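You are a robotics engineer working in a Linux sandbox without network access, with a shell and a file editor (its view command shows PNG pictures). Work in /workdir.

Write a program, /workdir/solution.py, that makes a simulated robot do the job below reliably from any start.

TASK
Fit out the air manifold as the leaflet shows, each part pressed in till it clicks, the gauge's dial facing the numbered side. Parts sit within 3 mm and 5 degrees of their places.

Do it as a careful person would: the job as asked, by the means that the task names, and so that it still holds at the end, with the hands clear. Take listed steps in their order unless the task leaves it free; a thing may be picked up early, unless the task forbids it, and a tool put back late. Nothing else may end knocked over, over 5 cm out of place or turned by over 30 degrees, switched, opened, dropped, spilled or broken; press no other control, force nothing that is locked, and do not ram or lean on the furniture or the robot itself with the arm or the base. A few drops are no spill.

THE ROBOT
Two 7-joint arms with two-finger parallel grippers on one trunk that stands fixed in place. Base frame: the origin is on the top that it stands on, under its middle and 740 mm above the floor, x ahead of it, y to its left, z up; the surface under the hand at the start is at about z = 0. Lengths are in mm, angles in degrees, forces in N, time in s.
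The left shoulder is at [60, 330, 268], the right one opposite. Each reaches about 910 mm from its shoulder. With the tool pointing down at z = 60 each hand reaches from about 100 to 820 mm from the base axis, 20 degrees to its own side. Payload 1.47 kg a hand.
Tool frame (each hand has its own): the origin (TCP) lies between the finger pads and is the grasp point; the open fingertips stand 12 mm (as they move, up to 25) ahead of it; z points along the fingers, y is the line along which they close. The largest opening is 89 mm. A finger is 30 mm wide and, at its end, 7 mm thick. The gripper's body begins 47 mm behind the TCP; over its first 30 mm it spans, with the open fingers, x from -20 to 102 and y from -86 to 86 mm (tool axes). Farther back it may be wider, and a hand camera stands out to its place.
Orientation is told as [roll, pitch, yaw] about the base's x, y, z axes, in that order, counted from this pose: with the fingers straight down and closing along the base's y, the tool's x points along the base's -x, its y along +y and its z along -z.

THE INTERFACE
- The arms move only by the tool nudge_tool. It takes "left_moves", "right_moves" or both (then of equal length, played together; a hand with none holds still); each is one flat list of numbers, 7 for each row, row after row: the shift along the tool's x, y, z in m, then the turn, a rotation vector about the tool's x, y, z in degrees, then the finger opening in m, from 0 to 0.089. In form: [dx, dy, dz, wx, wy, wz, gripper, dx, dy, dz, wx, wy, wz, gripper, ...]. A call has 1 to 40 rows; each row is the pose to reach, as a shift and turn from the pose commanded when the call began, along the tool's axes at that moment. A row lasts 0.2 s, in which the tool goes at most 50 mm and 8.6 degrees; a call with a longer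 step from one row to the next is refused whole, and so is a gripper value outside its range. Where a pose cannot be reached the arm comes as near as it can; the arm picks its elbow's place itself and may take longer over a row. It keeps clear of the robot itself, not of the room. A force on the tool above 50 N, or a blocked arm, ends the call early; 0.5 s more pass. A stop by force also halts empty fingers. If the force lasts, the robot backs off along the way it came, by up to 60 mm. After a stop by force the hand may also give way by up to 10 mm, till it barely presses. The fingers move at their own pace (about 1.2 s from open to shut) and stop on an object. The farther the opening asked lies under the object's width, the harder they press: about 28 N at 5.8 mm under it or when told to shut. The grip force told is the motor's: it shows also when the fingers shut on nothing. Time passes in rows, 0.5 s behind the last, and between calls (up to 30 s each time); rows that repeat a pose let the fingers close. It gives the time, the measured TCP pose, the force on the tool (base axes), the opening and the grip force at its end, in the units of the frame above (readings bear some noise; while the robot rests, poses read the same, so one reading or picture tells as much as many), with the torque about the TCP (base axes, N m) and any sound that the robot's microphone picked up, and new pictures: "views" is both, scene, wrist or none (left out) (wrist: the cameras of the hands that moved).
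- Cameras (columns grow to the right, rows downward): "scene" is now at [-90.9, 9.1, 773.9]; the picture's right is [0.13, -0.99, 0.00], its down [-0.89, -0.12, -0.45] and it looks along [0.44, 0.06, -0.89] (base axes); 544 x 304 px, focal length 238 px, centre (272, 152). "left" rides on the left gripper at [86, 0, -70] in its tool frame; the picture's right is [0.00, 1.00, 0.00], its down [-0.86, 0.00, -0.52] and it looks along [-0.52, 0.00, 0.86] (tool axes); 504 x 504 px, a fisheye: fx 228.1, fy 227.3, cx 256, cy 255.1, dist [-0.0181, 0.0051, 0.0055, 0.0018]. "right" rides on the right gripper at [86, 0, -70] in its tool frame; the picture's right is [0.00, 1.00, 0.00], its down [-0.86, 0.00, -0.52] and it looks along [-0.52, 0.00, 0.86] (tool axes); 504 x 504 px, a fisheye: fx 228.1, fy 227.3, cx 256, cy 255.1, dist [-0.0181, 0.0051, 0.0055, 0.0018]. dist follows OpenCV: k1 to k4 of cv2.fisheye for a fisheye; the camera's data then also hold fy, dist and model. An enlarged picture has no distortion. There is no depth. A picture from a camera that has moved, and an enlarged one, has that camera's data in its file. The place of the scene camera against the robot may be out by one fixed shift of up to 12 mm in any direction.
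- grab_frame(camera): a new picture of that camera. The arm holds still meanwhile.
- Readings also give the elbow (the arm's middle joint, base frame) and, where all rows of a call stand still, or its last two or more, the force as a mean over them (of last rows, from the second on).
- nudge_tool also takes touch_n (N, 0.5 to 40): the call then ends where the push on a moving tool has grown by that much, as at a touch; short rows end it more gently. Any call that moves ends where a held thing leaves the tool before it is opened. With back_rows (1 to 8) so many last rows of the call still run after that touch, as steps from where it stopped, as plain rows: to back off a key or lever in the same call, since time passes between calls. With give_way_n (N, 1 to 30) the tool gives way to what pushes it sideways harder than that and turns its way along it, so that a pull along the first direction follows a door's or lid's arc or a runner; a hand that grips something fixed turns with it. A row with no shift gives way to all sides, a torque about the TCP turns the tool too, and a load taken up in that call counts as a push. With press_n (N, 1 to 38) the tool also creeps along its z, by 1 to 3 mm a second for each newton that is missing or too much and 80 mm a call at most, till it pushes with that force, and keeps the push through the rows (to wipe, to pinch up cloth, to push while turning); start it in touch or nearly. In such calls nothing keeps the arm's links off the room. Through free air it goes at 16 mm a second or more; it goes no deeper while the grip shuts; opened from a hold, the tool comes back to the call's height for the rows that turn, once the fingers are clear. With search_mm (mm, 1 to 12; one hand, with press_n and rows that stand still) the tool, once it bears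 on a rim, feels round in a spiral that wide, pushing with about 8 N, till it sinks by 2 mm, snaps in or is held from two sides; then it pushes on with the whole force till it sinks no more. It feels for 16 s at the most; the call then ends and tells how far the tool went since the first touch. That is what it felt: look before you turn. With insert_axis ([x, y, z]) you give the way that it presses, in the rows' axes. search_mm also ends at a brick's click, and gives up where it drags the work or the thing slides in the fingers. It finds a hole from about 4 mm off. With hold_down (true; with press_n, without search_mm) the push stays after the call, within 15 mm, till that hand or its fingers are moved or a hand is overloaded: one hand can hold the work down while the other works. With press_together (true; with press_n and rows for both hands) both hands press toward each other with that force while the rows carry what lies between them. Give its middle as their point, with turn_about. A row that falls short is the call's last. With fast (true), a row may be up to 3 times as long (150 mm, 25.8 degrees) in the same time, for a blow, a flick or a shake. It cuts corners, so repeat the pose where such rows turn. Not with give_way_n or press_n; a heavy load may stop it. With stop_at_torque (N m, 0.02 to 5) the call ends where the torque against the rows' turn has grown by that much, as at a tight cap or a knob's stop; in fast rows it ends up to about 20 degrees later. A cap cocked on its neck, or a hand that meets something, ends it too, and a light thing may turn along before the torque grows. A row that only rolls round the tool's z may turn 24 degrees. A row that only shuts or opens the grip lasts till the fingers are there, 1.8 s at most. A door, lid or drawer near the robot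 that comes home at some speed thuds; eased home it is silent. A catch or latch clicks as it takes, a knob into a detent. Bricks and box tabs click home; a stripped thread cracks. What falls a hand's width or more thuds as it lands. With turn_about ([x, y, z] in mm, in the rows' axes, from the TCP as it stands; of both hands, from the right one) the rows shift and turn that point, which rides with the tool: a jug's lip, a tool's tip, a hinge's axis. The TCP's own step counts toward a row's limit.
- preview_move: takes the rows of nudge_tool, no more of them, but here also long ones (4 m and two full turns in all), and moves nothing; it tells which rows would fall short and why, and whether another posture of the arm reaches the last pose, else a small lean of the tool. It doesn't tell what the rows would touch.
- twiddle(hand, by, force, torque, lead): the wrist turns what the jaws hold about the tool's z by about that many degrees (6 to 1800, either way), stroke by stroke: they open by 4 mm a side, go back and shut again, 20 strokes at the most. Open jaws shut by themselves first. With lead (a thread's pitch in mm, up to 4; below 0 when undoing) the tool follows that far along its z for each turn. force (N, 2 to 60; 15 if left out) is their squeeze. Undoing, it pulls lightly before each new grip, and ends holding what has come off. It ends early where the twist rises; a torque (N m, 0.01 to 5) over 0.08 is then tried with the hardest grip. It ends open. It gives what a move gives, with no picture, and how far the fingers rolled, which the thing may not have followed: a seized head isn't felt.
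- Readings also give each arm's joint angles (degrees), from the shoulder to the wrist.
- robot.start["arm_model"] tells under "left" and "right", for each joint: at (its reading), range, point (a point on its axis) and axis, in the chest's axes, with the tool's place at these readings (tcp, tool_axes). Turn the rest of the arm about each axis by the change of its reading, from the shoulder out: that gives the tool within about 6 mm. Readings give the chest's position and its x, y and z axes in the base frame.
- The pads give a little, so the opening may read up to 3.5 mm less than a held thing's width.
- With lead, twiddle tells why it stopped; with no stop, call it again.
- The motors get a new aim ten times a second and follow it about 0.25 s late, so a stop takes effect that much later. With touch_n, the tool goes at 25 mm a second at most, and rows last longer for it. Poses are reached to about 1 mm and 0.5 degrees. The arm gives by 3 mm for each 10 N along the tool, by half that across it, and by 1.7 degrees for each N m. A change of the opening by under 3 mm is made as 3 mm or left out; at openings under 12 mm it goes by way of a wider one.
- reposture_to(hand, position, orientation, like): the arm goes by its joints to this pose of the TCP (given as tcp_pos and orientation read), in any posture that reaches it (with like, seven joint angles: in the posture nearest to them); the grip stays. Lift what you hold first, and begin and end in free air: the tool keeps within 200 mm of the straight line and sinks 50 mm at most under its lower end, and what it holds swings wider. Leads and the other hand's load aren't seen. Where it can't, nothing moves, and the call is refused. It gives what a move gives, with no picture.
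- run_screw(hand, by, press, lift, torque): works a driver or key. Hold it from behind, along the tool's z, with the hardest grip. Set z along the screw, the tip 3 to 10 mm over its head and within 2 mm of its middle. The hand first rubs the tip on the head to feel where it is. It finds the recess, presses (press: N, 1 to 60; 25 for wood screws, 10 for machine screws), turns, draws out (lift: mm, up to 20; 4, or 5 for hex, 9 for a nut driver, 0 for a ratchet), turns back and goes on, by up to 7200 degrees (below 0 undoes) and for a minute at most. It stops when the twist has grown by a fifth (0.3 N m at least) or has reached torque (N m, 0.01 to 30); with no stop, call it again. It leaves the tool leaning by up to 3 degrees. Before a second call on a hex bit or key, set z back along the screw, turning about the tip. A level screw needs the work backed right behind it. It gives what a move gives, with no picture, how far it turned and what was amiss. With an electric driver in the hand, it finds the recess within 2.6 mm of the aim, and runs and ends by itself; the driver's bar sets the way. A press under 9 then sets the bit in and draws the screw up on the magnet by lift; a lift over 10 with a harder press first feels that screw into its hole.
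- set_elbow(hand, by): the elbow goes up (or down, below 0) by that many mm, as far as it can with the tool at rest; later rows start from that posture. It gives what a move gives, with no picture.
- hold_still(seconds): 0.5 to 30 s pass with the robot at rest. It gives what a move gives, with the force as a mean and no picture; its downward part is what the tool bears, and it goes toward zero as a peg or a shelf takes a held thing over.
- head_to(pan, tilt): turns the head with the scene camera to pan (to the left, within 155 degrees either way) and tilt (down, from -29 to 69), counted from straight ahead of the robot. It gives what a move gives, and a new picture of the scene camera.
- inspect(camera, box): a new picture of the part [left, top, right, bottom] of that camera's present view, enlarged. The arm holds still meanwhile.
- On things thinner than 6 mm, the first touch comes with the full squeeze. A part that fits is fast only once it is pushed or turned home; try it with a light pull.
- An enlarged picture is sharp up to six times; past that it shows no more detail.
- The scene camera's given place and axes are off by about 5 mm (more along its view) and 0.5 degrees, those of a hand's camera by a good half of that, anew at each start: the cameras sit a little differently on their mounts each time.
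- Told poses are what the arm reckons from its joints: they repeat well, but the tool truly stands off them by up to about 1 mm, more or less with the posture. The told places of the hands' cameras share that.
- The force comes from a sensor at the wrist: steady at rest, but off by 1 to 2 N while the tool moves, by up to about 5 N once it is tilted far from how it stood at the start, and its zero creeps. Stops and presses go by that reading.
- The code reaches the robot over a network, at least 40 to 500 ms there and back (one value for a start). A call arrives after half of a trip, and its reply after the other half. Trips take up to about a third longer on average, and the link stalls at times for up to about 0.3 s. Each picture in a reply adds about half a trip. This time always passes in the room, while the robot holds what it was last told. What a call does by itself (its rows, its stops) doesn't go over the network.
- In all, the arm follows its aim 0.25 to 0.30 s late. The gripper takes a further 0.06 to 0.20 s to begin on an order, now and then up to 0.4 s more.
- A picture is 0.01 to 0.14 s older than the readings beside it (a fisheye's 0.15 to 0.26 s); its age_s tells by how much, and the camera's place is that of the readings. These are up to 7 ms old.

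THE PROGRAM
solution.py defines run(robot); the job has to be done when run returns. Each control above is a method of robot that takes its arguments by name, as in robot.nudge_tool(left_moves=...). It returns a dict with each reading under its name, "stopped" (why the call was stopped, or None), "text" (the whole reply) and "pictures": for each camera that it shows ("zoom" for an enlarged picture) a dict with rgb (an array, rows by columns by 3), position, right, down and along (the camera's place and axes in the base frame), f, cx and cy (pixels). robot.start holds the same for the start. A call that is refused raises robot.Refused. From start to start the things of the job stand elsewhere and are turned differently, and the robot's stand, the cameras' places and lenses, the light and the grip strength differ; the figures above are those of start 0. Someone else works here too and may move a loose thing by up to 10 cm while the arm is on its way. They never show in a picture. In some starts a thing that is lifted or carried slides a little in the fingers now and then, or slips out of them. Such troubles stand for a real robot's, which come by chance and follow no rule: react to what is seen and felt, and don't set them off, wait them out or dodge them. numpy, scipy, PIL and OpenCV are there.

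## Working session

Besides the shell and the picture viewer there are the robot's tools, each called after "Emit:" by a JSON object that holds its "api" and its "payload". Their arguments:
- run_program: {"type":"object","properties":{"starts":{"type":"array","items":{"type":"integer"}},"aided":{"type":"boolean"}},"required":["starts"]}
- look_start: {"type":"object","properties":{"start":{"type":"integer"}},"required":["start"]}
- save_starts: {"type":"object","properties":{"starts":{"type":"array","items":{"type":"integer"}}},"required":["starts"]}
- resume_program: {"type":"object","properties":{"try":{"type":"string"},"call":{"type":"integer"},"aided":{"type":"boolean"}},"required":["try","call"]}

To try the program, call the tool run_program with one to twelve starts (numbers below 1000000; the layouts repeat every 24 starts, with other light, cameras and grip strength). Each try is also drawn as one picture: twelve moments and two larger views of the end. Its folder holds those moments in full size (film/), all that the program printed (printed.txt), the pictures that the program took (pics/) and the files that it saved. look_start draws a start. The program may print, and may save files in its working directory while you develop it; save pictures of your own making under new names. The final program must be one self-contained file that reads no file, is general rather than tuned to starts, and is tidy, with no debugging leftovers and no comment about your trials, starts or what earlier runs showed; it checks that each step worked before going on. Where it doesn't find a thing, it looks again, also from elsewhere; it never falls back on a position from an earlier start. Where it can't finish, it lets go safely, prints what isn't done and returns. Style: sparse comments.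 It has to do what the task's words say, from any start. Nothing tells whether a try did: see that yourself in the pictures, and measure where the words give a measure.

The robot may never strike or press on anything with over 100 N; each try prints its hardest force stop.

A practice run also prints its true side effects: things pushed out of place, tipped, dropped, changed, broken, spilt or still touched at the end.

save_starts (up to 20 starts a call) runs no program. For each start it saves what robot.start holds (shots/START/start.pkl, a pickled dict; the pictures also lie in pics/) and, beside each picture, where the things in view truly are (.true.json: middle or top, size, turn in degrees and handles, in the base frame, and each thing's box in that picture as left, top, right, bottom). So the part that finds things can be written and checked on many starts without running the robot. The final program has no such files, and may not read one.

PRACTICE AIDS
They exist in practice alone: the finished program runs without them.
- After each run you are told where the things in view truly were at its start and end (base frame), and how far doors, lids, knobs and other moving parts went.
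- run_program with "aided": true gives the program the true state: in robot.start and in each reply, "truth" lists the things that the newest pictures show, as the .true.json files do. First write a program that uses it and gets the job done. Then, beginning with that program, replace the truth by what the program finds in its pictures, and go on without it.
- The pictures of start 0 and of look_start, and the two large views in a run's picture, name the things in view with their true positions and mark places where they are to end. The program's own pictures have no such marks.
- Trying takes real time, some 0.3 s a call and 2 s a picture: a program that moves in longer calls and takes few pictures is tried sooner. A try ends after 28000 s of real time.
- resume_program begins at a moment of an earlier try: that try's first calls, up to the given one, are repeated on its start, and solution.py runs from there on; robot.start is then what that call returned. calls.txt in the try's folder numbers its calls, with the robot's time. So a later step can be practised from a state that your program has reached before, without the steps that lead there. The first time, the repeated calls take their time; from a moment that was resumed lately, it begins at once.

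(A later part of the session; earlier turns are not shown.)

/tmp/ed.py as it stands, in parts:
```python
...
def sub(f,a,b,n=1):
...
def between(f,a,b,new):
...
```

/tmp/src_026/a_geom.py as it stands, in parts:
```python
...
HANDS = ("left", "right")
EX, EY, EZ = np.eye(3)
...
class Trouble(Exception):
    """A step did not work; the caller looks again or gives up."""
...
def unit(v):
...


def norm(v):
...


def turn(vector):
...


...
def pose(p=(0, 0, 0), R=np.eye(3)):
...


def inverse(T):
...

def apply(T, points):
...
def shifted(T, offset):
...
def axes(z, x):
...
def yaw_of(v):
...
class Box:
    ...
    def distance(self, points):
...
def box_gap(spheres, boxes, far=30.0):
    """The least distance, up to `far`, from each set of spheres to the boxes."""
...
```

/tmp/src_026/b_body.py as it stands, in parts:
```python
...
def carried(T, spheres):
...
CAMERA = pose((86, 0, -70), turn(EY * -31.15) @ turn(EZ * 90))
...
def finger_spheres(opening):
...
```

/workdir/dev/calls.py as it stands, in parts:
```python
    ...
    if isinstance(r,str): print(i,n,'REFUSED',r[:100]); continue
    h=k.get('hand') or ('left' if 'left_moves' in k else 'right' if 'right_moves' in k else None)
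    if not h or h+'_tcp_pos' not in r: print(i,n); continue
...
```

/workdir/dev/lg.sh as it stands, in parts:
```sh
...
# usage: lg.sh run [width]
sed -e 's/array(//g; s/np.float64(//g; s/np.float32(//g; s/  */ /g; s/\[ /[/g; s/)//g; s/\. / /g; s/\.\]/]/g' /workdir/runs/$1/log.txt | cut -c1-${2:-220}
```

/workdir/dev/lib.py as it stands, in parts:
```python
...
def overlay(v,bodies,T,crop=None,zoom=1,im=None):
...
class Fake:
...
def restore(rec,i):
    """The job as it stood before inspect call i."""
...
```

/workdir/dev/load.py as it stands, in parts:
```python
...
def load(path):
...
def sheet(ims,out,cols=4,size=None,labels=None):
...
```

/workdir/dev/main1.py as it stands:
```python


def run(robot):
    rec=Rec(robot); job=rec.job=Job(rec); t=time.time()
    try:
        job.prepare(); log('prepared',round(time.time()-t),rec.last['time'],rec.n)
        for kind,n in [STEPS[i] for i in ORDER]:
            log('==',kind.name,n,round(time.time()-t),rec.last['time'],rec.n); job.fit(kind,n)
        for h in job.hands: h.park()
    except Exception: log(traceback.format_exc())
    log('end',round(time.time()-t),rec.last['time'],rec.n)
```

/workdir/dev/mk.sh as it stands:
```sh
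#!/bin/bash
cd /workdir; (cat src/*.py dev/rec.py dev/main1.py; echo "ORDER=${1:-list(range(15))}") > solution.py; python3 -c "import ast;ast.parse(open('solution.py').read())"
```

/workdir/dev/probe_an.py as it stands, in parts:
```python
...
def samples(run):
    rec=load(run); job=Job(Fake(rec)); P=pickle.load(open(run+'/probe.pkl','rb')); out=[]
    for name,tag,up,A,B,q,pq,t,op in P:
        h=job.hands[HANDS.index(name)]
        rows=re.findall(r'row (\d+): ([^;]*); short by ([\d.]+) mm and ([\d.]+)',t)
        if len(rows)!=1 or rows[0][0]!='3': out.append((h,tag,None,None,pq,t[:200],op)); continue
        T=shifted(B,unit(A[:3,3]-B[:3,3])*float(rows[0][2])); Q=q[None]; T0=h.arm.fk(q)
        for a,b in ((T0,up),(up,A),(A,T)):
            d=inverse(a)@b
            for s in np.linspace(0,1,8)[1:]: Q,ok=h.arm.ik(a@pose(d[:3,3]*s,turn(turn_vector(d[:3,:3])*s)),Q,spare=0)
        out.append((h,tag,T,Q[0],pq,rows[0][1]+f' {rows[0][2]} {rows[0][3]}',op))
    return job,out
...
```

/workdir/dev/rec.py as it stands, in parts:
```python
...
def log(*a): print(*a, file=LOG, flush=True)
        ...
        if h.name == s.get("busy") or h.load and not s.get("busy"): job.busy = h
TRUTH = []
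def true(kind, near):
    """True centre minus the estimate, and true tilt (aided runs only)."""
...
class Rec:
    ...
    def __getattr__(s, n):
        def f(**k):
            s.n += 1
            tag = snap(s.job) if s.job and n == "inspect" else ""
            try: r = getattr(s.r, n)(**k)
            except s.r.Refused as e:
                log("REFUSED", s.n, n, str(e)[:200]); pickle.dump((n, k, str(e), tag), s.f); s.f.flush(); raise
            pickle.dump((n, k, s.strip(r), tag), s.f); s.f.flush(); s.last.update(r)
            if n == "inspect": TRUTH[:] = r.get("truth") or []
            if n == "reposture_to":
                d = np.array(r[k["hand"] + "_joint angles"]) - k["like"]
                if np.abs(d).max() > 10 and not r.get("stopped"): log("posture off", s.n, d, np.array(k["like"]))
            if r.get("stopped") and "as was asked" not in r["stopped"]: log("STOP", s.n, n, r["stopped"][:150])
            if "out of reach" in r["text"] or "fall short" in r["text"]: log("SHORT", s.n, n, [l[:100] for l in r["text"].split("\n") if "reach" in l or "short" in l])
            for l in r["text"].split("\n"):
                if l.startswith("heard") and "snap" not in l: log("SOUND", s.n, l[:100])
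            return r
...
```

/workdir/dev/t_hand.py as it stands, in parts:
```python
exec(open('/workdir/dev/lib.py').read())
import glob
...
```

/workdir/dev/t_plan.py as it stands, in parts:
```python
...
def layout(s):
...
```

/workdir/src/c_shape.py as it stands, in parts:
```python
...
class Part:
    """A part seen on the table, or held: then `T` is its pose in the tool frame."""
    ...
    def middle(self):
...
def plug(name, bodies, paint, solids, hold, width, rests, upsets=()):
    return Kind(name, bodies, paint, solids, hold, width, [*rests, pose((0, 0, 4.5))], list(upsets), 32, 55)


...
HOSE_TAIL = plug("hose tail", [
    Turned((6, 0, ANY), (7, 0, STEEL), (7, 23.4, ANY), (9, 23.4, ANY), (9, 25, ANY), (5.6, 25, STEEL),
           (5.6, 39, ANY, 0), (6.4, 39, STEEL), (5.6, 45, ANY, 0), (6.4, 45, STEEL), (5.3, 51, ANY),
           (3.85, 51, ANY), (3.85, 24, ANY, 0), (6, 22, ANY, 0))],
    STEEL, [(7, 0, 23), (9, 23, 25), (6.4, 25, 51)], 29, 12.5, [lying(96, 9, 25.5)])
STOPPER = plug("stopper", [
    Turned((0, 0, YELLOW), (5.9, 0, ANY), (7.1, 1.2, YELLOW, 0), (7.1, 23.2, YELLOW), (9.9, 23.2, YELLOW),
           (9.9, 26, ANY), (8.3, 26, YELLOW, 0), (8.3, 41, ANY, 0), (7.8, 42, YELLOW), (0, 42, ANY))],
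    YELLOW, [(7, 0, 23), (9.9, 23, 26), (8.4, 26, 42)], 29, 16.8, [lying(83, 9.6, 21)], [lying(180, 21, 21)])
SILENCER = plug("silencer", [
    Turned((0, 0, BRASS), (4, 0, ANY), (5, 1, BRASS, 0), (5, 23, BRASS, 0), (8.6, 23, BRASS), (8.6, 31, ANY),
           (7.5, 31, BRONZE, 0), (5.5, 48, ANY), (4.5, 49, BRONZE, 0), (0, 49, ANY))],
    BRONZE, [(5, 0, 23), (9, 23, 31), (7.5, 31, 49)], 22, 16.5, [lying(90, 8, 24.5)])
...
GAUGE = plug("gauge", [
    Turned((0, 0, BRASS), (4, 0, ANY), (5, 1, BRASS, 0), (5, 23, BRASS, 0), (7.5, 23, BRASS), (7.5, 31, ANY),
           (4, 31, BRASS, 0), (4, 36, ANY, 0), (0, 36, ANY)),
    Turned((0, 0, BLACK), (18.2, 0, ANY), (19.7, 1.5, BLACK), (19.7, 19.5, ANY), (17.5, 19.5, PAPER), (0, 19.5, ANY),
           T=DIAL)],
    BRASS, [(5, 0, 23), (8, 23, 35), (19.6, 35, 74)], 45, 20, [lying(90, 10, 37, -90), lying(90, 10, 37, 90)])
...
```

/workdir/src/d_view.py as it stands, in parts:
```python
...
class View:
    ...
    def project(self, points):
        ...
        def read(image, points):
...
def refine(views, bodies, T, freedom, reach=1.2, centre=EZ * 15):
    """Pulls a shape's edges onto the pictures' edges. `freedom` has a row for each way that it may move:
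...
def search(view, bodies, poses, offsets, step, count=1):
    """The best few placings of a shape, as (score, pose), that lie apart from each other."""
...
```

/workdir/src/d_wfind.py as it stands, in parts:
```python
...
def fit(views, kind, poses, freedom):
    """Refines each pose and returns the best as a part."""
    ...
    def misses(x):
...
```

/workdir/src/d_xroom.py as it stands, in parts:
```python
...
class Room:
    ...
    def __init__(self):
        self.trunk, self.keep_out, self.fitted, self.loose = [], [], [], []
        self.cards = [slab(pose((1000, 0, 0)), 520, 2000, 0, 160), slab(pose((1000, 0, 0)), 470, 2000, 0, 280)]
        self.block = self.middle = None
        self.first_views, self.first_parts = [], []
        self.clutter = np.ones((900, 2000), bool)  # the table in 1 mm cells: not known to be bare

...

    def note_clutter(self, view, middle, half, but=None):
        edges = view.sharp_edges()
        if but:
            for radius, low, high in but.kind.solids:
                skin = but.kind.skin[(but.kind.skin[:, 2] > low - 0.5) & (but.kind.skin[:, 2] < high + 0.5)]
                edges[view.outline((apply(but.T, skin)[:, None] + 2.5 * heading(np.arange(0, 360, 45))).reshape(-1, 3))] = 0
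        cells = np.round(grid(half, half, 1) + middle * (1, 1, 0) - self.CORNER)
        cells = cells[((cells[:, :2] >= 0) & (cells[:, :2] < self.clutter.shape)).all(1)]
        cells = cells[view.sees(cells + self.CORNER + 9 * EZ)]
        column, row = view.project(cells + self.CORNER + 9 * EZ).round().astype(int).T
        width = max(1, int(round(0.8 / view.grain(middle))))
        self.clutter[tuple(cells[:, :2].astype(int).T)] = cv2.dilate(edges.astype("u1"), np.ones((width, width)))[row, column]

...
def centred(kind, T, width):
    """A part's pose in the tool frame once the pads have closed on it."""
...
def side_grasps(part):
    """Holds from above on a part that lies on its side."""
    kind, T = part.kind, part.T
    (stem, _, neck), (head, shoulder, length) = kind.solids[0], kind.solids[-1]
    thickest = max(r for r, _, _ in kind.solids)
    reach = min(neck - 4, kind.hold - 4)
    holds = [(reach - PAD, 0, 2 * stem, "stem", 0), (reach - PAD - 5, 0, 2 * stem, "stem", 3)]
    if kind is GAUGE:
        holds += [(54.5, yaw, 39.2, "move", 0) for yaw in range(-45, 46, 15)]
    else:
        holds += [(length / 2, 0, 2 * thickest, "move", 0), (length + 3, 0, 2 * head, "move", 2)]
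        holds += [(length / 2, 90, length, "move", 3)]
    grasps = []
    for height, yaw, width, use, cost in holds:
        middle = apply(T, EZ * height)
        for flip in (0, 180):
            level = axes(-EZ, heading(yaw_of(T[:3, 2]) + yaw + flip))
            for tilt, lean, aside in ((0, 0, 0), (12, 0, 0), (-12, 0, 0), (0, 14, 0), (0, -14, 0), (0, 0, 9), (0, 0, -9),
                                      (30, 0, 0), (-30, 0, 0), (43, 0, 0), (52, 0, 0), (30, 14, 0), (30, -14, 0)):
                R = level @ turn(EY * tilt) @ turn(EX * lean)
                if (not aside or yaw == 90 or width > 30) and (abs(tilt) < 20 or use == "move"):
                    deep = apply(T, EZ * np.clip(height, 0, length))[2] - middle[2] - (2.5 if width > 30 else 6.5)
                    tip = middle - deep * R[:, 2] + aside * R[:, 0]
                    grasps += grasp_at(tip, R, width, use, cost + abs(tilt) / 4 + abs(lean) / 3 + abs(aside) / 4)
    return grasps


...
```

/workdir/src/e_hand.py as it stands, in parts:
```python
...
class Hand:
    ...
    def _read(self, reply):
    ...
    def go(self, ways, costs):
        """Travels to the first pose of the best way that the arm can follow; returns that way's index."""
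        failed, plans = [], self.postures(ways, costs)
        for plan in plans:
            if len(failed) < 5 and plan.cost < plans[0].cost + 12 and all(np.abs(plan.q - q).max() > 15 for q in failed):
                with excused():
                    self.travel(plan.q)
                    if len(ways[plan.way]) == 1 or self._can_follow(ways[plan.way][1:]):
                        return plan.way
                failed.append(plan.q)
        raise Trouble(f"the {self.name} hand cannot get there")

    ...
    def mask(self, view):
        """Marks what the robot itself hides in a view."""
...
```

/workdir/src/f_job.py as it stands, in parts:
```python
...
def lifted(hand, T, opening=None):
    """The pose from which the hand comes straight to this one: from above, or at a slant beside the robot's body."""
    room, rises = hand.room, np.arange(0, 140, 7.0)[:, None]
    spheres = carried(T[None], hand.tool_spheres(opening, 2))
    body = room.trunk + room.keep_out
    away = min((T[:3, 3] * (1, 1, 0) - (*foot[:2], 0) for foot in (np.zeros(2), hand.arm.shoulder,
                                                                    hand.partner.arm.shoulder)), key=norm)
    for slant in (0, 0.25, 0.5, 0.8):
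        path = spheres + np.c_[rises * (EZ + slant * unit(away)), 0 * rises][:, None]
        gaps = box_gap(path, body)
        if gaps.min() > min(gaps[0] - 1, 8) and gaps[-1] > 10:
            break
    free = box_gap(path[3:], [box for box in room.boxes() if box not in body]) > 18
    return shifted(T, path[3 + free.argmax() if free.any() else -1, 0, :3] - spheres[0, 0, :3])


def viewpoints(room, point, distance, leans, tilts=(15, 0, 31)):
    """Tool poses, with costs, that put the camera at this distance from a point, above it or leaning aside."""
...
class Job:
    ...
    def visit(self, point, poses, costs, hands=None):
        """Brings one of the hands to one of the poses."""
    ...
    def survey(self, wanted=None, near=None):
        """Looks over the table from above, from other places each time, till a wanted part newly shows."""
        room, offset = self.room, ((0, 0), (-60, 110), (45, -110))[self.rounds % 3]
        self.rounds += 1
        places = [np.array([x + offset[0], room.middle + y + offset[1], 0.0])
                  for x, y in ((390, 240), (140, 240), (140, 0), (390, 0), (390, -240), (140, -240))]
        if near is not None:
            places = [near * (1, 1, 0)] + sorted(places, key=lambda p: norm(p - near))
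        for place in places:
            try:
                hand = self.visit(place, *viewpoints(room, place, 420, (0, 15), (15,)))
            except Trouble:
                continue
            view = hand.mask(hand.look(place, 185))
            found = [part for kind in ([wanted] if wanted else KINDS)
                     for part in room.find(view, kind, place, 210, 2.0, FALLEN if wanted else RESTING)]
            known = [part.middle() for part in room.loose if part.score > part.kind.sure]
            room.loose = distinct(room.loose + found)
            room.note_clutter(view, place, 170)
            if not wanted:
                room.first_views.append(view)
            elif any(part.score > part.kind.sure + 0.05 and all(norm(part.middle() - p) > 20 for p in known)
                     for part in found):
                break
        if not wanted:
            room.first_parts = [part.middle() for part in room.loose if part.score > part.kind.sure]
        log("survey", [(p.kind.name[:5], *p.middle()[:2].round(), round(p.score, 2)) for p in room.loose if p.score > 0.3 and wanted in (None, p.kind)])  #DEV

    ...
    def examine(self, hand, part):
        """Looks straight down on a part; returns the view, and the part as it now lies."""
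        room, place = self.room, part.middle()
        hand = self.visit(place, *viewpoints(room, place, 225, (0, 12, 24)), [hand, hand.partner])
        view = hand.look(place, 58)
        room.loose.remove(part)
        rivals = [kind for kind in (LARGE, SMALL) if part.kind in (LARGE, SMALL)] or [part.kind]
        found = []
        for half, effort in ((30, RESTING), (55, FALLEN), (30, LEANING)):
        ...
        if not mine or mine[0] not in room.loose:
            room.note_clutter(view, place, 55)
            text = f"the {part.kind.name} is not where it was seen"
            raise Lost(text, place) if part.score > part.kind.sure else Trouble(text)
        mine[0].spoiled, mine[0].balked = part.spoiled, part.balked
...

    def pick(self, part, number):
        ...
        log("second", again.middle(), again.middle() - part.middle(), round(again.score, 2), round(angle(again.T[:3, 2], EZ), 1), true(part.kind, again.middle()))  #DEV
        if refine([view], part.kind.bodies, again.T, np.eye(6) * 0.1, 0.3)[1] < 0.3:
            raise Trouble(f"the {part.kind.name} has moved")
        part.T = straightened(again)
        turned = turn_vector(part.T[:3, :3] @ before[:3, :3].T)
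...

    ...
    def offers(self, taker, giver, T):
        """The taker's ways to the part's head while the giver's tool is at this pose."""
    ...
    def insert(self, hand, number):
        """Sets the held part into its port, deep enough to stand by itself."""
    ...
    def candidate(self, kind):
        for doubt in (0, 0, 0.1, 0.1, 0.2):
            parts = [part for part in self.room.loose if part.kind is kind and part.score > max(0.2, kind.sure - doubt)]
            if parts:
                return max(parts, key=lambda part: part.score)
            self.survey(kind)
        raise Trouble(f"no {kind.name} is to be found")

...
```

```bash
cd /workdir && sed -i 's/    if n==.preview_move.:/    if n=="preview_move" and i>85:/' /tmp/t6.py && python3 /tmp/t6.py | sed 's/np.float64//g; s/[()]//g'; python3 - <<'E'
import sys; sys.path.insert(0,'/workdir/dev')
from load import *
rec=load('/workdir/runs/028_start2'); print(rec[220][2]['text'][:900])
E
```

```text
87 right None [145. 167.  39.] [  -0.   -1. -100.] x [-97.  26.   0.] w 38.4 palm 54.0 fing 61.0 links [99.0, 99.0, 99.0, 77.0] trunk [99.0, 99.0, 99.0, 99.0, 99.0] arm 60.0 [ 71.  24.   9. 120.  -6.  37. -81.]
220 right 24.0 [127. 249.  58.] [-35.  36. -87.] x [ 61. -61. -50.] w 34.0 palm 25.0 fing 6.0 links [99.0, 99.0, 99.0, 83.0] trunk [62.0, 51.0, 82.0, 99.0, 99.0] arm 34.0 [118.  39. -47. 111.  78.  52.  68.]
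223 right 24.0 [128. 249.  59.] [-35.  35. -87.] x [ 62. -61. -50.] w 34.0 palm 25.0 fing 6.0 links [99.0, 99.0, 99.0, 83.0] trunk [99.0, 99.0, 99.0, 99.0, 99.0] arm 34.0 [ 96.  30. -20. 112.  64.  39.  73.]
225 right 23.0 [127. 248.  58.] [-36.  35. -87.] x [ 61. -61. -50.] w 34.0 palm 26.0 fing 7.0 links [99.0, 99.0, 99.0, 84.0] trunk [99.0, 99.0, 99.0, 99.0, 99.0] arm 34.0 [ 73.  28.   5. 114.  49.  30.  81.]
229 right 21.0 [127. 249.  56.] [-35.  35. -87.] x [ 61. -61. -50.] w 34.0 palm 25.0 fing 8.0 links [99.0, 99.0, 99.0, 82.0] trunk [99.0, 99.0, 99.0, 99.0, 99.0] arm 34.0 [ 16.  62.  66. 114. -53.  31. 150.]
234 right None [122. 251.  36.] [-25.  43. -87.] x [ 44. -75. -50.] w 34.0 palm 20.0 fing 10.0 links [99.0, 99.0, 99.0, 79.0] trunk [99.0, 98.0, 98.0, 99.0, 99.0] arm 37.0 [ 91.  30.  -9. 116.  69.  23.  82.]
242 right 18.0 [128. 249.  53.] [-36.  35. -87.] x [ 61. -61. -50.] w 28.7 palm 26.0 fing 10.0 links [99.0, 99.0, 99.0, 83.0] trunk [59.0, 52.0, 84.0, 99.0, 99.0] arm 36.0 [117.  39. -46. 111.  78.  52.  68.]
245 right 18.0 [128. 250.  53.] [-36.  35. -86.] x [ 61. -61. -50.] w 28.7 palm 25.0 fing 9.0 links [99.0, 99.0, 99.0, 83.0] trunk [99.0, 99.0, 99.0, 99.0, 99.0] arm 35.0 [ 93.  30. -17. 112.  63.  38.  73.]
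247 right 18.0 [128. 250.  53.] [-36.  35. -87.] x [ 61. -61. -50.] w 28.7 palm 25.0 fing 9.0 links [99.0, 99.0, 99.0, 83.0] trunk [99.0, 99.0, 99.0, 99.0, 99.0] arm 35.0 [ 73.  29.   6. 114.  49.  30.  80.]
251 right 16.0 [128. 250.  52.] [-36.  35. -87.] x [ 61. -61. -50.] w 28.7 palm 25.0 fing 9.0 links [99.0, 99.0, 99.0, 83.0] trunk [99.0, 99.0, 99.0, 99.0, 99.0] arm 35.0 [ 16.  62.  66. 113. -53.  31. 150.]
253 right 36.0 [133. 249.  71.] [-44.  25. -86.] x [ 75. -43. -50.] w 28.7 palm 28.0 fing 2.0 links [99.0, 99.0, 99.0, 85.0] trunk [99.0, 99.0, 99.0, 99.0, 99.0] arm 34.0 [ 15.  65.  71. 107. -44.  44. 128.]
265 left 26.0 [128. 250.  61.] [-36.  35. -87.] x [ 62. -61. -50.] w 34.0 palm 25.0 fing 5.0 links [99.0, 99.0, 99.0, 83.0] trunk [99.0, 99.0, 99.0, 99.0, 99.0] arm 33.0 [ 91. -42. -55. 173. -30.  72.  28.]
270 left 27.0 [128. 249.  62.] [-35.  36. -87.] x [ 61. -61. -50.] w 34.0 palm 25.0 fing 5.0 links [99.0, 99.0, 99.0, 84.0] trunk [99.0, 99.0, 99.0, 99.0, 99.0] arm 33.0 [ 158.  -52.  -95.  155.  137.  -64. -116.]
280 left 50.0 [134. 248.  84.] [-43.  25. -87.] x [ 75. -43. -50.] w 34.0 palm 29.0 fing 3.0 links [99.0, 99.0, 99.0, 89.0] trunk [99.0, 44.0, 81.0, 99.0, 99.0] arm 34.0 [ 153.   85. -106.  166.   52.  110.  -47.]
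291 right 21.0 [128. 250.  56.] [-35.  35. -87.] x [ 62. -61. -50.] w 34.0 palm 25.0 fing 8.0 links [99.0, 99.0, 99.0, 82.0] trunk [60.0, 53.0, 84.0, 99.0, 99.0] arm 34.0 [117.  39. -46. 111.  78.  52.  68.]
294 right 21.0 [129. 249.  56.] [-36.  35. -87.] x [ 61. -61. -50.] w 34.0 palm 25.0 fing 8.0 links [99.0, 99.0, 99.0, 83.0] trunk [99.0, 99.0, 99.0, 99.0, 99.0] arm 35.0 [ 97.  31. -21. 112.  64.  39.  73.]
297 right 21.0 [128. 249.  56.] [-36.  35. -87.] x [ 61. -61. -50.] w 34.0 palm 25.0 fing 8.0 links [99.0, 99.0, 99.0, 83.0] trunk [99.0, 99.0, 99.0, 99.0, 99.0] arm 34.0 [ 73.  29.   6. 114.  49.  30.  81.]
299 right None [122. 251.  35.] [-25.  43. -87.] x [ 44. -75. -50.] w 34.0 palm 21.0 fing 11.0 links [99.0, 99.0, 99.0, 79.0] trunk [99.0, 96.0, 96.0, 99.0, 99.0] arm 38.0 [ 92.  31. -10. 116.  70.  24.  81.]
728 right None [169. 283.  29.] [-12.  17. -98.] x [ 56. -80. -21.] w 20.4 palm 8.0 fing 21.0 links [99.0, 99.0, 99.0, 40.0] trunk [18.0, 25.0, 83.0, 99.0, 99.0] arm 18.0 [117.  53. -51.  94.  63.  54.  96.]
124 left None [116. 427.  36.] [-13. -49. -86.] x [ 22.  83. -50.] w 38.1 palm 34.0 fing 21.0 links [99.0, 99.0, 99.0, 92.0] trunk [99.0, 99.0, 99.0, 99.0, 99.0] arm 48.0 [-20. -32. -59. 173. -26.  60.  28.]
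313 right None [148. 242.  30.] [-68.  -0. -73.] x [-73.   0.  68.] w 32.9 palm 23.0 fing 21.0 links [99.0, 99.0, 99.0, 99.0] trunk [94.0, 99.0, 99.0, 99.0, 99.0] arm 36.0 [  83.   52.  -23.   82.   57.   82. -141.]
395 right None [179. 323.  30.] [-66.  18. -73.] x [-71.  19.  68.] w 32.9 palm 9.0 fing 18.0 links [99.0, 99.0, 99.0, 99.0] trunk [99.0, 99.0, 99.0, 99.0, 99.0] arm 27.0 [ 39.  70.  48.  69.  -2.  60. -99.]
right hand would fall short: row 1 (row 1: the arm would meet the robot's body; short by 24.0 mm and 0.0 degrees; another posture of the arm reaches the last pose)
```

```bash
cd /workdir && cat > /tmp/t7.py <<'E'
exec(open('/workdir/dev/lib.py').read())
import re,glob
np.set_printoptions(precision=0,suppress=True,linewidth=220)
for run in ('028_start2','028_start1','026_start0','026_start8'):
  rec=load('runs/'+run); last={}; job=Job(Fake(rec))
  for i,(n,k,r,_) in enumerate(rec):
    if isinstance(r,str): continue
    if n=='preview_move' and i>85:
        h='left' if 'left_moves' in k else 'right'
        for H in job.hands: H._read(last)
        H=job.hands[HANDS.index(h)]; row=np.array(k[h+'_moves']).reshape(-1,7)[0]
        goal=H.T@pose(row[:3]*1000,turn(row[3:6])); m=re.search(r'short by ([\d.]+) mm',r['text'])
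        if norm(goal[:2,3]-(60,330))>150: continue
        out=[]
        for T in (shifted(goal,unit(H.T[:3,3]-goal[:3,3])*(float(m[1]) if m else 0)),goal):
            S=carried(T[None],finger_spheres(H.width))[0]; d=[b.distance(S[:,:3])-S[:,3] for b in job.room.keep_out[:2]]
            b,s=np.unravel_index(np.argmin(d),(2,len(S))); p=S[s,:3]-(60,330,0)
            out.append(f'box{b} sph{s%(len(S)//2)} gap {d[b][s]:.0f} r {norm(p[:2]):.0f} az {yaw_of(p):.0f} z {p[2]:.0f}')
        print(run[4:],i,h,m and m[1],*out,sep=' | ')
    last.update(r)
print(finger_spheres(34)[34:40])
E
python3 /tmp/t7.py
```

```text
start2 | 220 | right | 24.0 | box1 sph14 gap 6 r 86 az -38 z 48 | box0 sph0 gap 6 r 76 az -39 z 21
start2 | 223 | right | 24.0 | box1 sph14 gap 6 r 86 az -38 z 48 | box0 sph0 gap 6 r 76 az -39 z 22
start2 | 225 | right | 23.0 | box1 sph14 gap 7 r 86 az -38 z 47 | box0 sph0 gap 7 r 77 az -39 z 22
start2 | 229 | right | 21.0 | box1 sph19 gap 8 r 90 az -38 z 52 | box0 sph0 gap 6 r 77 az -38 z 22
start2 | 234 | right | None | box0 sph0 gap 10 r 76 az -62 z 23 | box0 sph0 gap 10 r 76 az -62 z 23
start2 | 242 | right | 18.0 | box1 sph19 gap 10 r 91 az -40 z 49 | box0 sph7 gap 8 r 79 az -36 z 21
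start2 | 245 | right | 18.0 | box1 sph19 gap 9 r 90 az -39 z 49 | box0 sph7 gap 7 r 78 az -36 z 21
start2 | 247 | right | 18.0 | box1 sph19 gap 9 r 90 az -39 z 49 | box0 sph7 gap 7 r 78 az -36 z 22
start2 | 251 | right | 16.0 | box1 sph19 gap 9 r 89 az -39 z 47 | box0 sph7 gap 7 r 78 az -36 z 22
start2 | 253 | right | 36.0 | box1 sph7 gap 2 r 81 az -40 z 57 | box0 sph7 gap 2 r 72 az -39 z 22
start2 | 265 | left | 26.0 | box1 sph14 gap 5 r 86 az -37 z 50 | box0 sph0 gap 5 r 76 az -38 z 22
start2 | 270 | left | 27.0 | box1 sph14 gap 5 r 87 az -37 z 51 | box0 sph0 gap 6 r 76 az -38 z 22
start2 | 280 | left | 50.0 | box1 sph7 gap 3 r 82 az -37 z 71 | box0 sph7 gap -1 r 70 az -35 z 22
start2 | 291 | right | 21.0 | box1 sph19 gap 8 r 90 az -38 z 52 | box0 sph0 gap 7 r 77 az -38 z 22
start2 | 294 | right | 21.0 | box1 sph14 gap 8 r 87 az -37 z 45 | box0 sph0 gap 7 r 77 az -38 z 22
start2 | 297 | right | 21.0 | box1 sph19 gap 8 r 90 az -38 z 52 | box0 sph0 gap 7 r 77 az -38 z 22
start2 | 299 | right | None | box0 sph0 gap 11 r 76 az -62 z 22 | box0 sph0 gap 11 r 76 az -62 z 22
start2 | 728 | right | None | box1 sph37 gap 21 r 114 az -33 z 54 | box1 sph37 gap 21 r 114 az -33 z 54
start1 | 124 | left | None | box0 sph0 gap 21 r 86 az 69 z 22 | box0 sph0 gap 21 r 86 az 69 z 22
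start1 | 313 | right | None | box0 sph13 gap 21 r 90 az -46 z 22 | box0 sph13 gap 21 r 90 az -46 z 22
start1 | 395 | right | None | box0 sph13 gap 18 r 91 az -14 z 22 | box0 sph13 gap 18 r 91 az -14 z 22
start0 | 179 | right | None | box0 sph13 gap 44 r 117 az -10 z 23 | box0 sph13 gap 44 r 117 az -10 z 23
start0 | 252 | right | None | box1 sph39 gap 20 r 115 az 1 z 88 | box1 sph39 gap 20 r 115 az 1 z 88
start0 | 483 | right | None | box1 sph39 gap 19 r 104 az -77 z 85 | box1 sph39 gap 19 r 104 az -77 z 85
[[  0.  23.  10.   6.]
 [  0.  24.  -1.   6.]
 [  0.  24. -12.   6.]
 [  0.  27. -26.  14.]
 [  0.  36. -39.  14.]
 [  0.  46. -52.  14.]]
```

```bash
cd /workdir && cat > /tmp/t8.py <<'E'
exec(open('/workdir/dev/lib.py').read())
rec=load('runs/028_start2'); ims=[]
idx=[i for i in list(range(230,238))+list(range(299,303))+list(range(791,830)) if rec[i][0]=='inspect']
idx+=[i for i in range(60,82) if rec[i][0]=='inspect']
print(idx)
for i in idx[:12]:
    job,hand,view=restore(rec,i)
    if i<400: hand.mask(view)
    im=view.rgb.copy()
    for p in job.room.loose:
        if p.score>0.5 and norm(view.project(p.middle())-252)<150 and (i<400 or p.kind is GAUGE): im=overlay(view,p.kind.bodies,p.T,im=im)
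    cv2.putText(im,str(i),(5,20),0,0.7,(255,255,0),2); ims.append(im)
sheet(ims[:8],'/tmp/b.png',4)
E
python3 /tmp/t8.py
```

```text
[236, 301, 793, 795, 800, 805, 810, 815, 818, 820, 822, 825, 829, 61, 66, 69, 72, 74, 79, 81]
```

View /tmp/b.png

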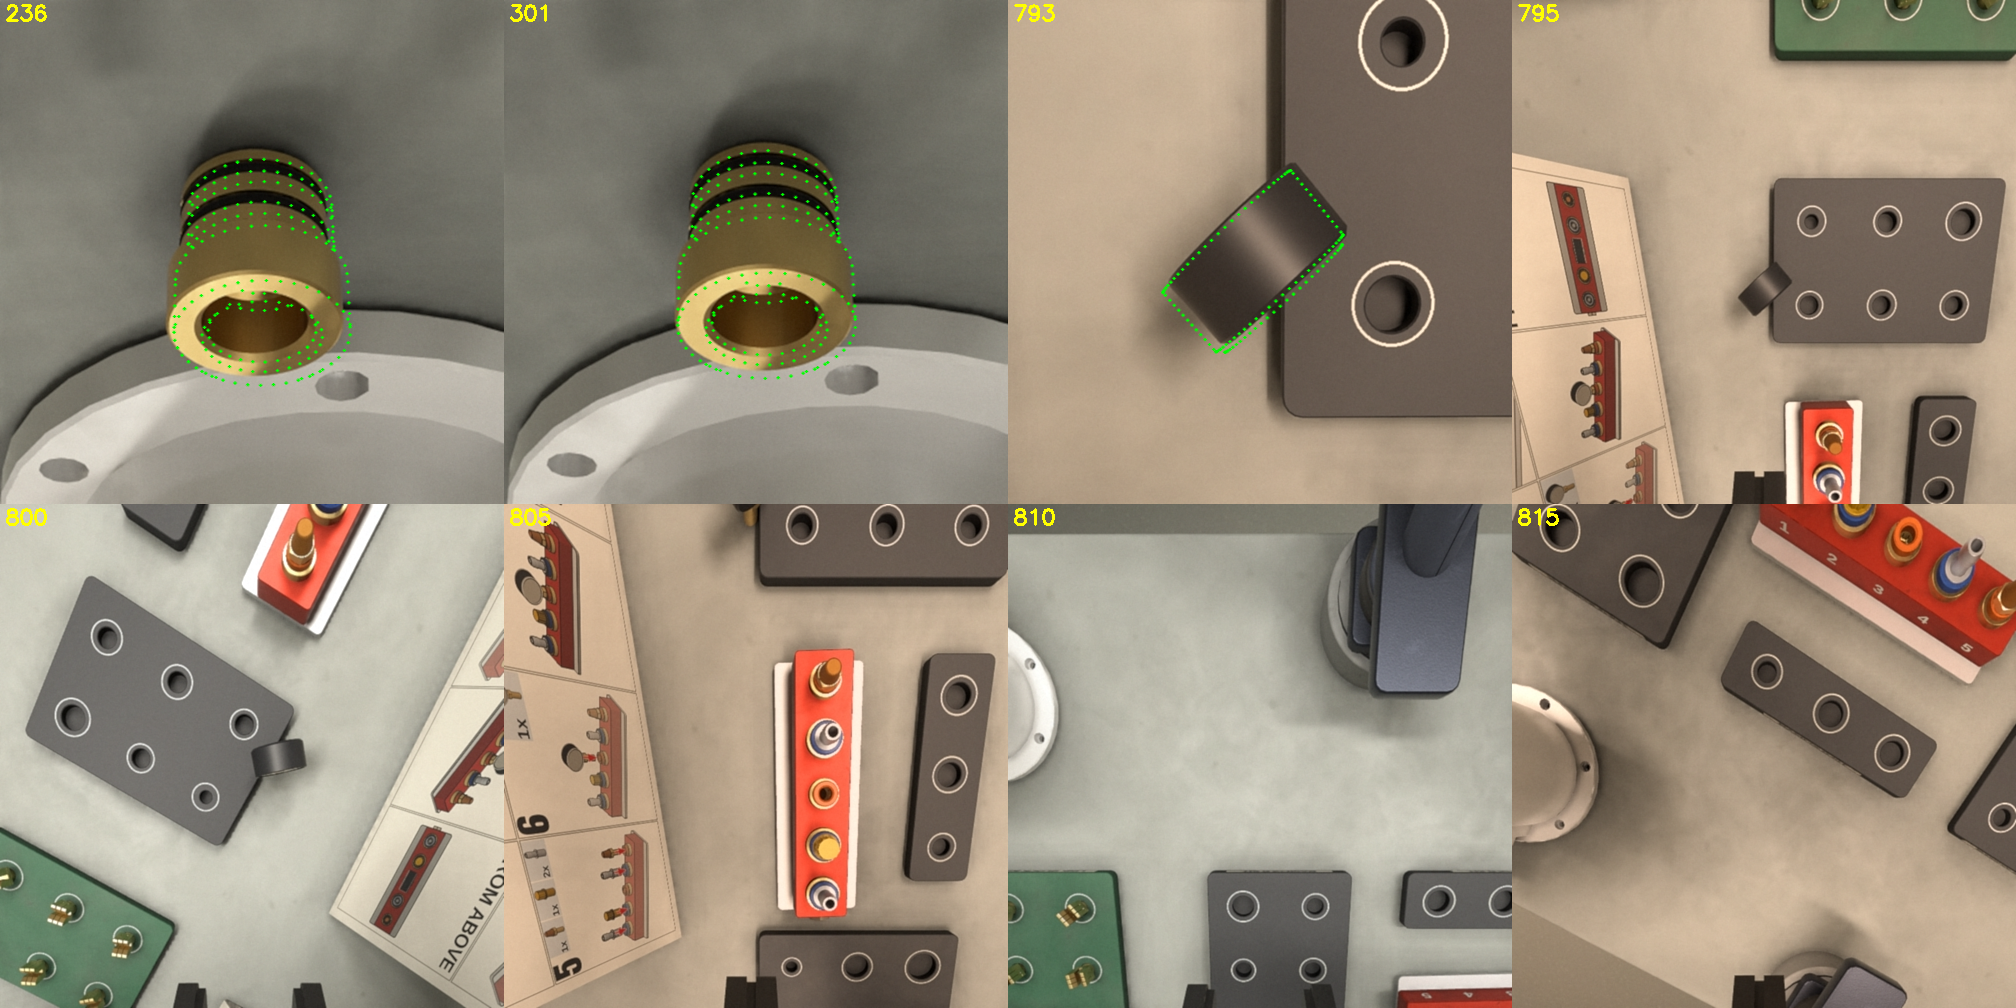

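```bash
cd /workdir && cat > /tmp/e4.py <<'E'
exec(open('/workdir/dev/ed.py').read())
sub('c_shape.py','[*rests, pose((0, 0, 4.5))]','[*rests, pose((0, 0, 2))]')
between('f_job.py','    away = min(','    free = box_gap(path[3:]','''    away = unit(min((T[:3, 3] * (1, 1, 0) - (*foot[:2], 0) for foot in (np.zeros(2), hand.arm.shoulder,
                                                                         hand.partner.arm.shoulder)), key=norm))
    closing = unit(T[:3, 1] * (1, 1, 0))
    away -= 0.75 * closing * (away @ closing)
    for slant in (0, 0.25, 0.5, 0.8, 1.1):
        path = spheres + np.c_[rises * (EZ + slant * away), 0 * rises][:, None]
        gaps = box_gap(path, body)
        if (gaps > np.minimum(gaps[0] - 1 + rises[:, 0] / 3, 14)).all():
            break
''')
sub('e_hand.py','''            if len(failed) < 5 and plan.cost < plans[0].cost + 12 and all(np.abs(plan.q - q).max() > 15 for q in failed):
''','''            fresh = all(np.abs(plan.q - f.q).max() > 15 for f in failed) and [f.way for f in failed].count(plan.way) < 2
            if fresh and len(failed) < 6 and plan.cost < plans[0].cost + 12:
''')
sub('e_hand.py','failed.append(plan.q)','failed.append(plan)')
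sub('f_job.py','''        if refine([view], part.kind.bodies, again.T, np.eye(6) * 0.1, 0.3)[1] < 0.3:
            raise Trouble(f"the {part.kind.name} has moved")
''','''        across = axes(again.middle() - view.eye, view.T[:3, 0]).T[:2]
        again.T, score = refine([view], part.kind.bodies, again.T, np.hstack([0.5 * across, 0 * across]), 0.8)
        log("   third", round(score, 2), true(part.kind, again.middle()))  #DEV
        if score < 0.33:
            raise Trouble(f"the {part.kind.name} has moved")
''')
sub('f_job.py','''        """Looks straight down on a part; returns the view, and the part as it now lies."""
        room, place = self.room, part.middle()
        hand = self.visit(place, *viewpoints(room, place, 225, (0, 12, 24)), [hand, hand.partner])
''','''        """Looks closely at a part; returns the view, and the part as it now lies."""
        room, place = self.room, part.middle()
        poses, costs = viewpoints(room, place, 225, (25, 35) if room.misses(part) % 2 else (0, 12, 24))
        if part.kind is GAUGE and part.T[2, 2] > 0.75:
            poses, costs = viewpoints(room, place, 225, (38,))
            costs += 30 * (1 - np.abs(unit((apply(poses, CAMERA[:3, 3][None])[:, 0] - place)[:, :2]) @ part.T[:2, 1]))
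        hand = self.visit(place, poses, costs, [hand, hand.partner])
''')
sub('f_job.py','''            room.note_clutter(view, place, 55)
''','''            room.note_clutter(view, place, 55)
            room.missed.append(part)
''')
sub('f_job.py','''            parts = [part for part in self.room.loose if part.kind is kind and part.score > max(0.2, kind.sure - doubt)]
            if parts:
                return max(parts, key=lambda part: part.score)
''','''            parts = [part for part in self.room.loose if part.kind is kind]
            scores = [part.score - 0.08 * self.room.misses(part) for part in parts]
            if parts and max(scores) > max(0.2, kind.sure - doubt):
                return parts[int(np.argmax(scores))]
''')
sub('f_job.py','''            elif any(part.score > part.kind.sure + 0.05 and all(''','''            elif any(part.score > part.kind.sure + 0.05 + 0.08 * room.misses(part) and all(''')
sub('d_xroom.py','self.first_views, self.first_parts = [], []','self.first_views, self.first_parts, self.missed = [], [], []')
sub('d_xroom.py','''    def note_clutter(''','''    def misses(self, part):
        """How often a close look has failed to find such a part at its place."""
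        return sum(p.kind is part.kind and norm((p.middle() - part.middle())[:2]) < 25 for p in self.missed)

    def note_clutter(''')
E
python3 /tmp/e4.py; cat > /tmp/t9.py <<'E'
import sys; sys.path.insert(0,'/workdir/dev')
from t_plan import *
job,_=layout(2); g,t=job.hands
for kind in (HOSE_TAIL,STOPPER,SILENCER,GAUGE):
    part=Part(kind,shifted(kind.rests[0],np.array([300,0,0])))
    out={}
    for gr in side_grasps(part):
        if gr.use=='stem' and gr.opening-gr.width>6:
            g.width=gr.width; g.load=Part(kind,centred(kind,inverse(gr.T)@part.T,gr.width))
            T=pose((320,0,200),axes(np.array([0,-0.5,-0.86]),np.array([0,0.86,-0.5])*(-np.sign(g.load.T[0,2]))))
            w,r=job.offers(t,g,T)
            print(kind.name,np.round(g.load.T[:3,2],2),round(gr.cost,1),np.round(r,1))
E
python3 /tmp/t9.py | awk '/^silencer|^hose/'
```

```text
hose tail [0.99 0.   0.1 ] 0.0 [1.8 1.8 3. ]
hose tail [0.95 0.   0.31] 3.0 [0.  4.3 0.  3. ]
hose tail [ 0.99  0.   -0.1 ] 3.0 [8.3]
hose tail [ 0.99 -0.    0.1 ] 4.7 [1.4 1.4 3. ]
hose tail [0.99 0.   0.1 ] 4.7 [1.4 1.4 3. ]
hose tail [-0.99 -0.    0.1 ] 0.0 [0. 3. 0. 3.]
hose tail [-0.99 -0.   -0.1 ] 3.0 [0.  3.  0.  3.8]
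hose tail [-0.95 -0.    0.31] 3.0 [0. 3. 0. 3.]
hose tail [-0.99 -0.    0.1 ] 4.7 [0. 3. 0. 3.]
hose tail [-0.99  0.    0.1 ] 4.7 [0. 3. 0. 3.]
hose tail [0.99 0.   0.1 ] 3.0 [1.1 1.1 3. ]
hose tail [0.95 0.   0.31] 6.0 [0. 3. 0. 3.]
hose tail [ 0.99  0.   -0.1 ] 6.0 [7.1]
hose tail [ 0.99 -0.    0.1 ] 7.7 [0.8 0.8 3. ]
hose tail [0.99 0.   0.1 ] 7.7 [0.8 0.8 3. ]
hose tail [-0.99 -0.    0.1 ] 3.0 [0. 3. 0. 3.]
hose tail [-0.99 -0.   -0.1 ] 6.0 [0. 3. 0. 3.]
hose tail [-0.95 -0.    0.31] 6.0 [0. 3. 0. 3.]
hose tail [-0.99 -0.    0.1 ] 7.7 [0. 3. 0. 3.]
hose tail [-0.99  0.    0.1 ] 7.7 [0. 3. 0. 3.]
silencer [ 1.  0. -0.] 0.0 [6.6 6.6 5.2]
silencer [0.98 0.   0.21] 3.0 [ 0.  10.1  0.   3. ]
silencer [ 0.98  0.   -0.21] 3.0 []
silencer [ 1.  0. -0.] 4.7 [5.3 5.3 4.3]
silencer [ 1. -0. -0.] 4.7 [5.3 5.3 4.3]
silencer [-1. -0. -0.] 0.0 [0. 3. 0. 3.]
silencer [-0.98 -0.   -0.21] 3.0 [0.3 3.  0.3 9.3]
silencer [-0.98 -0.    0.21] 3.0 [0. 3. 0. 3.]
silencer [-1. -0. -0.] 4.7 [0. 3. 0. 3.]
silencer [-1. -0. -0.] 4.7 [0. 3. 0. 3.]
silencer [ 1.  0. -0.] 3.0 [6.2 6.2 4.1]
silencer [0.98 0.   0.21] 6.0 [0.  8.6 0.  3. ]
silencer [ 0.98  0.   -0.21] 6.0 []
silencer [ 1.  0. -0.] 7.7 [5.  5.  3.2]
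silencer [ 1. -0. -0.] 7.7 [5.  5.  3.2]
silencer [-1. -0. -0.] 3.0 [0. 3. 0. 3.]
silencer [-0.98 -0.   -0.21] 6.0 [0.  3.  0.  7.7]
silencer [-0.98 -0.    0.21] 6.0 [0. 3. 0. 3.]
silencer [-1. -0. -0.] 7.7 [0. 3. 0. 3.]
silencer [-1. -0. -0.] 7.7 [0. 3. 0. 3.]
```

```bash
cd /workdir && python3 - <<'E'
exec(open('/workdir/dev/ed.py').read())
sub('d_xroom.py','''                if (not aside or yaw == 90 or width > 30) and (abs(tilt) < 20 or use == "move"):
''','''                towards_camera = T[:3, 2] @ R[:, 0] > 0 > T[:3, 2] @ R[:, 2] + 0.05
                if (not aside or yaw == 90 or width > 30) and (use == "move" or abs(tilt) < 20 and not towards_camera):
''')
s=open('dev/rec.py').read()
s=s.replace("            s.n += 1\n","            s.n += 1\n            if time.time() > LIMIT[0]: raise TimeoutError('dev limit')\n").replace("TRUTH = []","TRUTH = []; LIMIT = [1e18]")
open('dev/rec.py','w').write(s)
s=open('dev/main1.py').read()
s=s.replace("job.fit(kind,n)","LIMIT[0]=time.time()+700; job.fit(kind,n)")
open('dev/main1.py','w').write(s)
E
dev/mk.sh "[2,7,14]"
```

```text
(no output)
```

Emit:
{"api": "run_program", "payload": {"starts": [2,5], "aided": true}}

```text
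start 2: the program ran to its end; ended at 335 s after 203 calls; force stops 0; side effects: none; picture: runs/029_start2/film.png
truly, at the start (base frame, mm): red manifold block middle [335.0, 145.0, 19.0], turned -88.0 degrees; large brass cartridge middle [149.0, 167.0, 12.0], turned 129.0 degrees; blue release collet middle [163.0, 114.0, 9.0], turned 135.0 degrees; large brass cartridge middle [287.0, 416.0, 12.0], turned -67.0 degrees; blue release collet middle [79.0, 117.0, 9.0], turned -147.0 degrees; small brass cartridge middle [116.0, 262.0, 12.0], turned -77.0 degrees; orange release collet middle [405.0, 238.0, 9.0], turned 165.0 degrees; large brass cartridge middle [460.0, 351.0, 12.0], turned 141.0 degrees; blue release collet middle [417.0, 23.0, 9.0], turned -56.0 degrees; small brass cartridge middle [409.0, 79.0, 12.0], turned 155.0 degrees; orange release collet middle [198.0, -199.0, 9.0], turned 59.0 degrees; push-in hose tail middle [122.0, -55.0, 9.0], turned 24.0 degrees; push-in hose tail middle [143.0, -112.0, 9.0], turned -134.0 degrees; yellow blanking stopper middle [152.0, -192.0, 10.0], turned 70.0 degrees; sintered bronze silencer middle [179.0, 269.0, 8.0], turned 35.0 degrees; black pressure gauge middle [392.0, -59.0, 37.0], turned 42.0 degrees
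truly, at the end (base frame, mm): red manifold block middle [335.0, 145.0, 19.0], turned -88.0 degrees; large brass cartridge middle [149.0, 167.0, 12.0], turned 129.0 degrees; blue release collet middle [163.0, 114.0, 9.0], turned 135.0 degrees; large brass cartridge middle [287.0, 416.0, 12.0], turned -67.0 degrees; blue release collet middle [79.0, 117.0, 9.0], turned -147.0 degrees; small brass cartridge middle [335.0, 142.0, 36.0], turned 28.0 degrees; orange release collet middle [405.0, 238.0, 9.0], turned 165.0 degrees; large brass cartridge middle [460.0, 351.0, 12.0], turned 141.0 degrees; blue release collet middle [417.0, 23.0, 9.0], turned -56.0 degrees; small brass cartridge middle [409.0, 79.0, 12.0], turned 155.0 degrees; orange release collet middle [335.0, 142.0, 47.0], turned 168.0 degrees; push-in hose tail middle [122.0, -55.0, 9.0], turned 24.0 degrees; push-in hose tail middle [143.0, -112.0, 9.0], turned -134.0 degrees; yellow blanking stopper middle [152.0, -192.0, 10.0], turned 70.0 degrees; sintered bronze silencer middle [179.0, 269.0, 8.0], turned 35.0 degrees; black pressure gauge middle [335.0, 142.0, 69.0], turned -88.0 degrees

start 5: the program ran to its end; ended at 372 s after 232 calls; force stops 0; side effects: none; picture: runs/029_start5/film.png
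truly, at the start (base frame, mm): red manifold block middle [384.0, 78.0, 19.0], turned -77.0 degrees; large brass cartridge middle [371.0, 358.0, 12.0], turned 128.0 degrees; blue release collet middle [178.0, 19.0, 9.0], turned 11.0 degrees; large brass cartridge middle [291.0, 81.0, 12.0], turned -14.0 degrees; blue release collet middle [149.0, 147.0, 9.0], turned 24.0 degrees; small brass cartridge middle [499.0, 315.0, 12.0], turned 179.0 degrees; orange release collet middle [158.0, -30.0, 9.0], turned 135.0 degrees; large brass cartridge middle [13.0, 144.0, 12.0], turned -50.0 degrees; blue release collet middle [427.0, -163.0, 9.0], turned -145.0 degrees; small brass cartridge middle [452.0, 297.0, 12.0], turned -146.0 degrees; orange release collet middle [290.0, 14.0, 9.0], turned 34.0 degrees; push-in hose tail middle [88.0, 105.0, 9.0], turned 73.0 degrees; push-in hose tail middle [90.0, -66.0, 9.0], turned 11.0 degrees; yellow blanking stopper middle [78.0, -196.0, 10.0], turned 8.0 degrees; sintered bronze silencer middle [252.0, 369.0, 8.0], turned -104.0 degrees; black pressure gauge middle [401.0, -64.0, 10.0], turned -168.0 degrees
truly, at the end (base frame, mm): red manifold block middle [384.0, 78.0, 19.0], turned -77.0 degrees; large brass cartridge middle [371.0, 358.0, 12.0], turned 128.0 degrees; blue release collet middle [178.0, 19.0, 9.0], turned 11.0 degrees; large brass cartridge middle [291.0, 81.0, 12.0], turned -14.0 degrees; blue release collet middle [149.0, 147.0, 9.0], turned 24.0 degrees; small brass cartridge middle [579.0, 314.0, 12.0], turned 178.0 degrees; orange release collet middle [385.0, 76.0, 47.0], turned -167.0 degrees; large brass cartridge middle [13.0, 144.0, 12.0], turned -50.0 degrees; blue release collet middle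 [427.0, -163.0, 9.0], turned -145.0 degrees; small brass cartridge middle [385.0, 76.0, 36.0], turned 137.0 degrees; orange release collet middle [290.0, 14.0, 9.0], turned 34.0 degrees; push-in hose tail middle [88.0, 105.0, 9.0], turned 73.0 degrees; push-in hose tail middle [90.0, -66.0, 9.0], turned 11.0 degrees; yellow blanking stopper middle [78.0, -196.0, 10.0], turned 8.0 degrees; sintered bronze silencer middle [252.0, 369.0, 8.0], turned -104.0 degrees; black pressure gauge middle [385.0, 76.0, 69.0], turned -77.0 degrees
```

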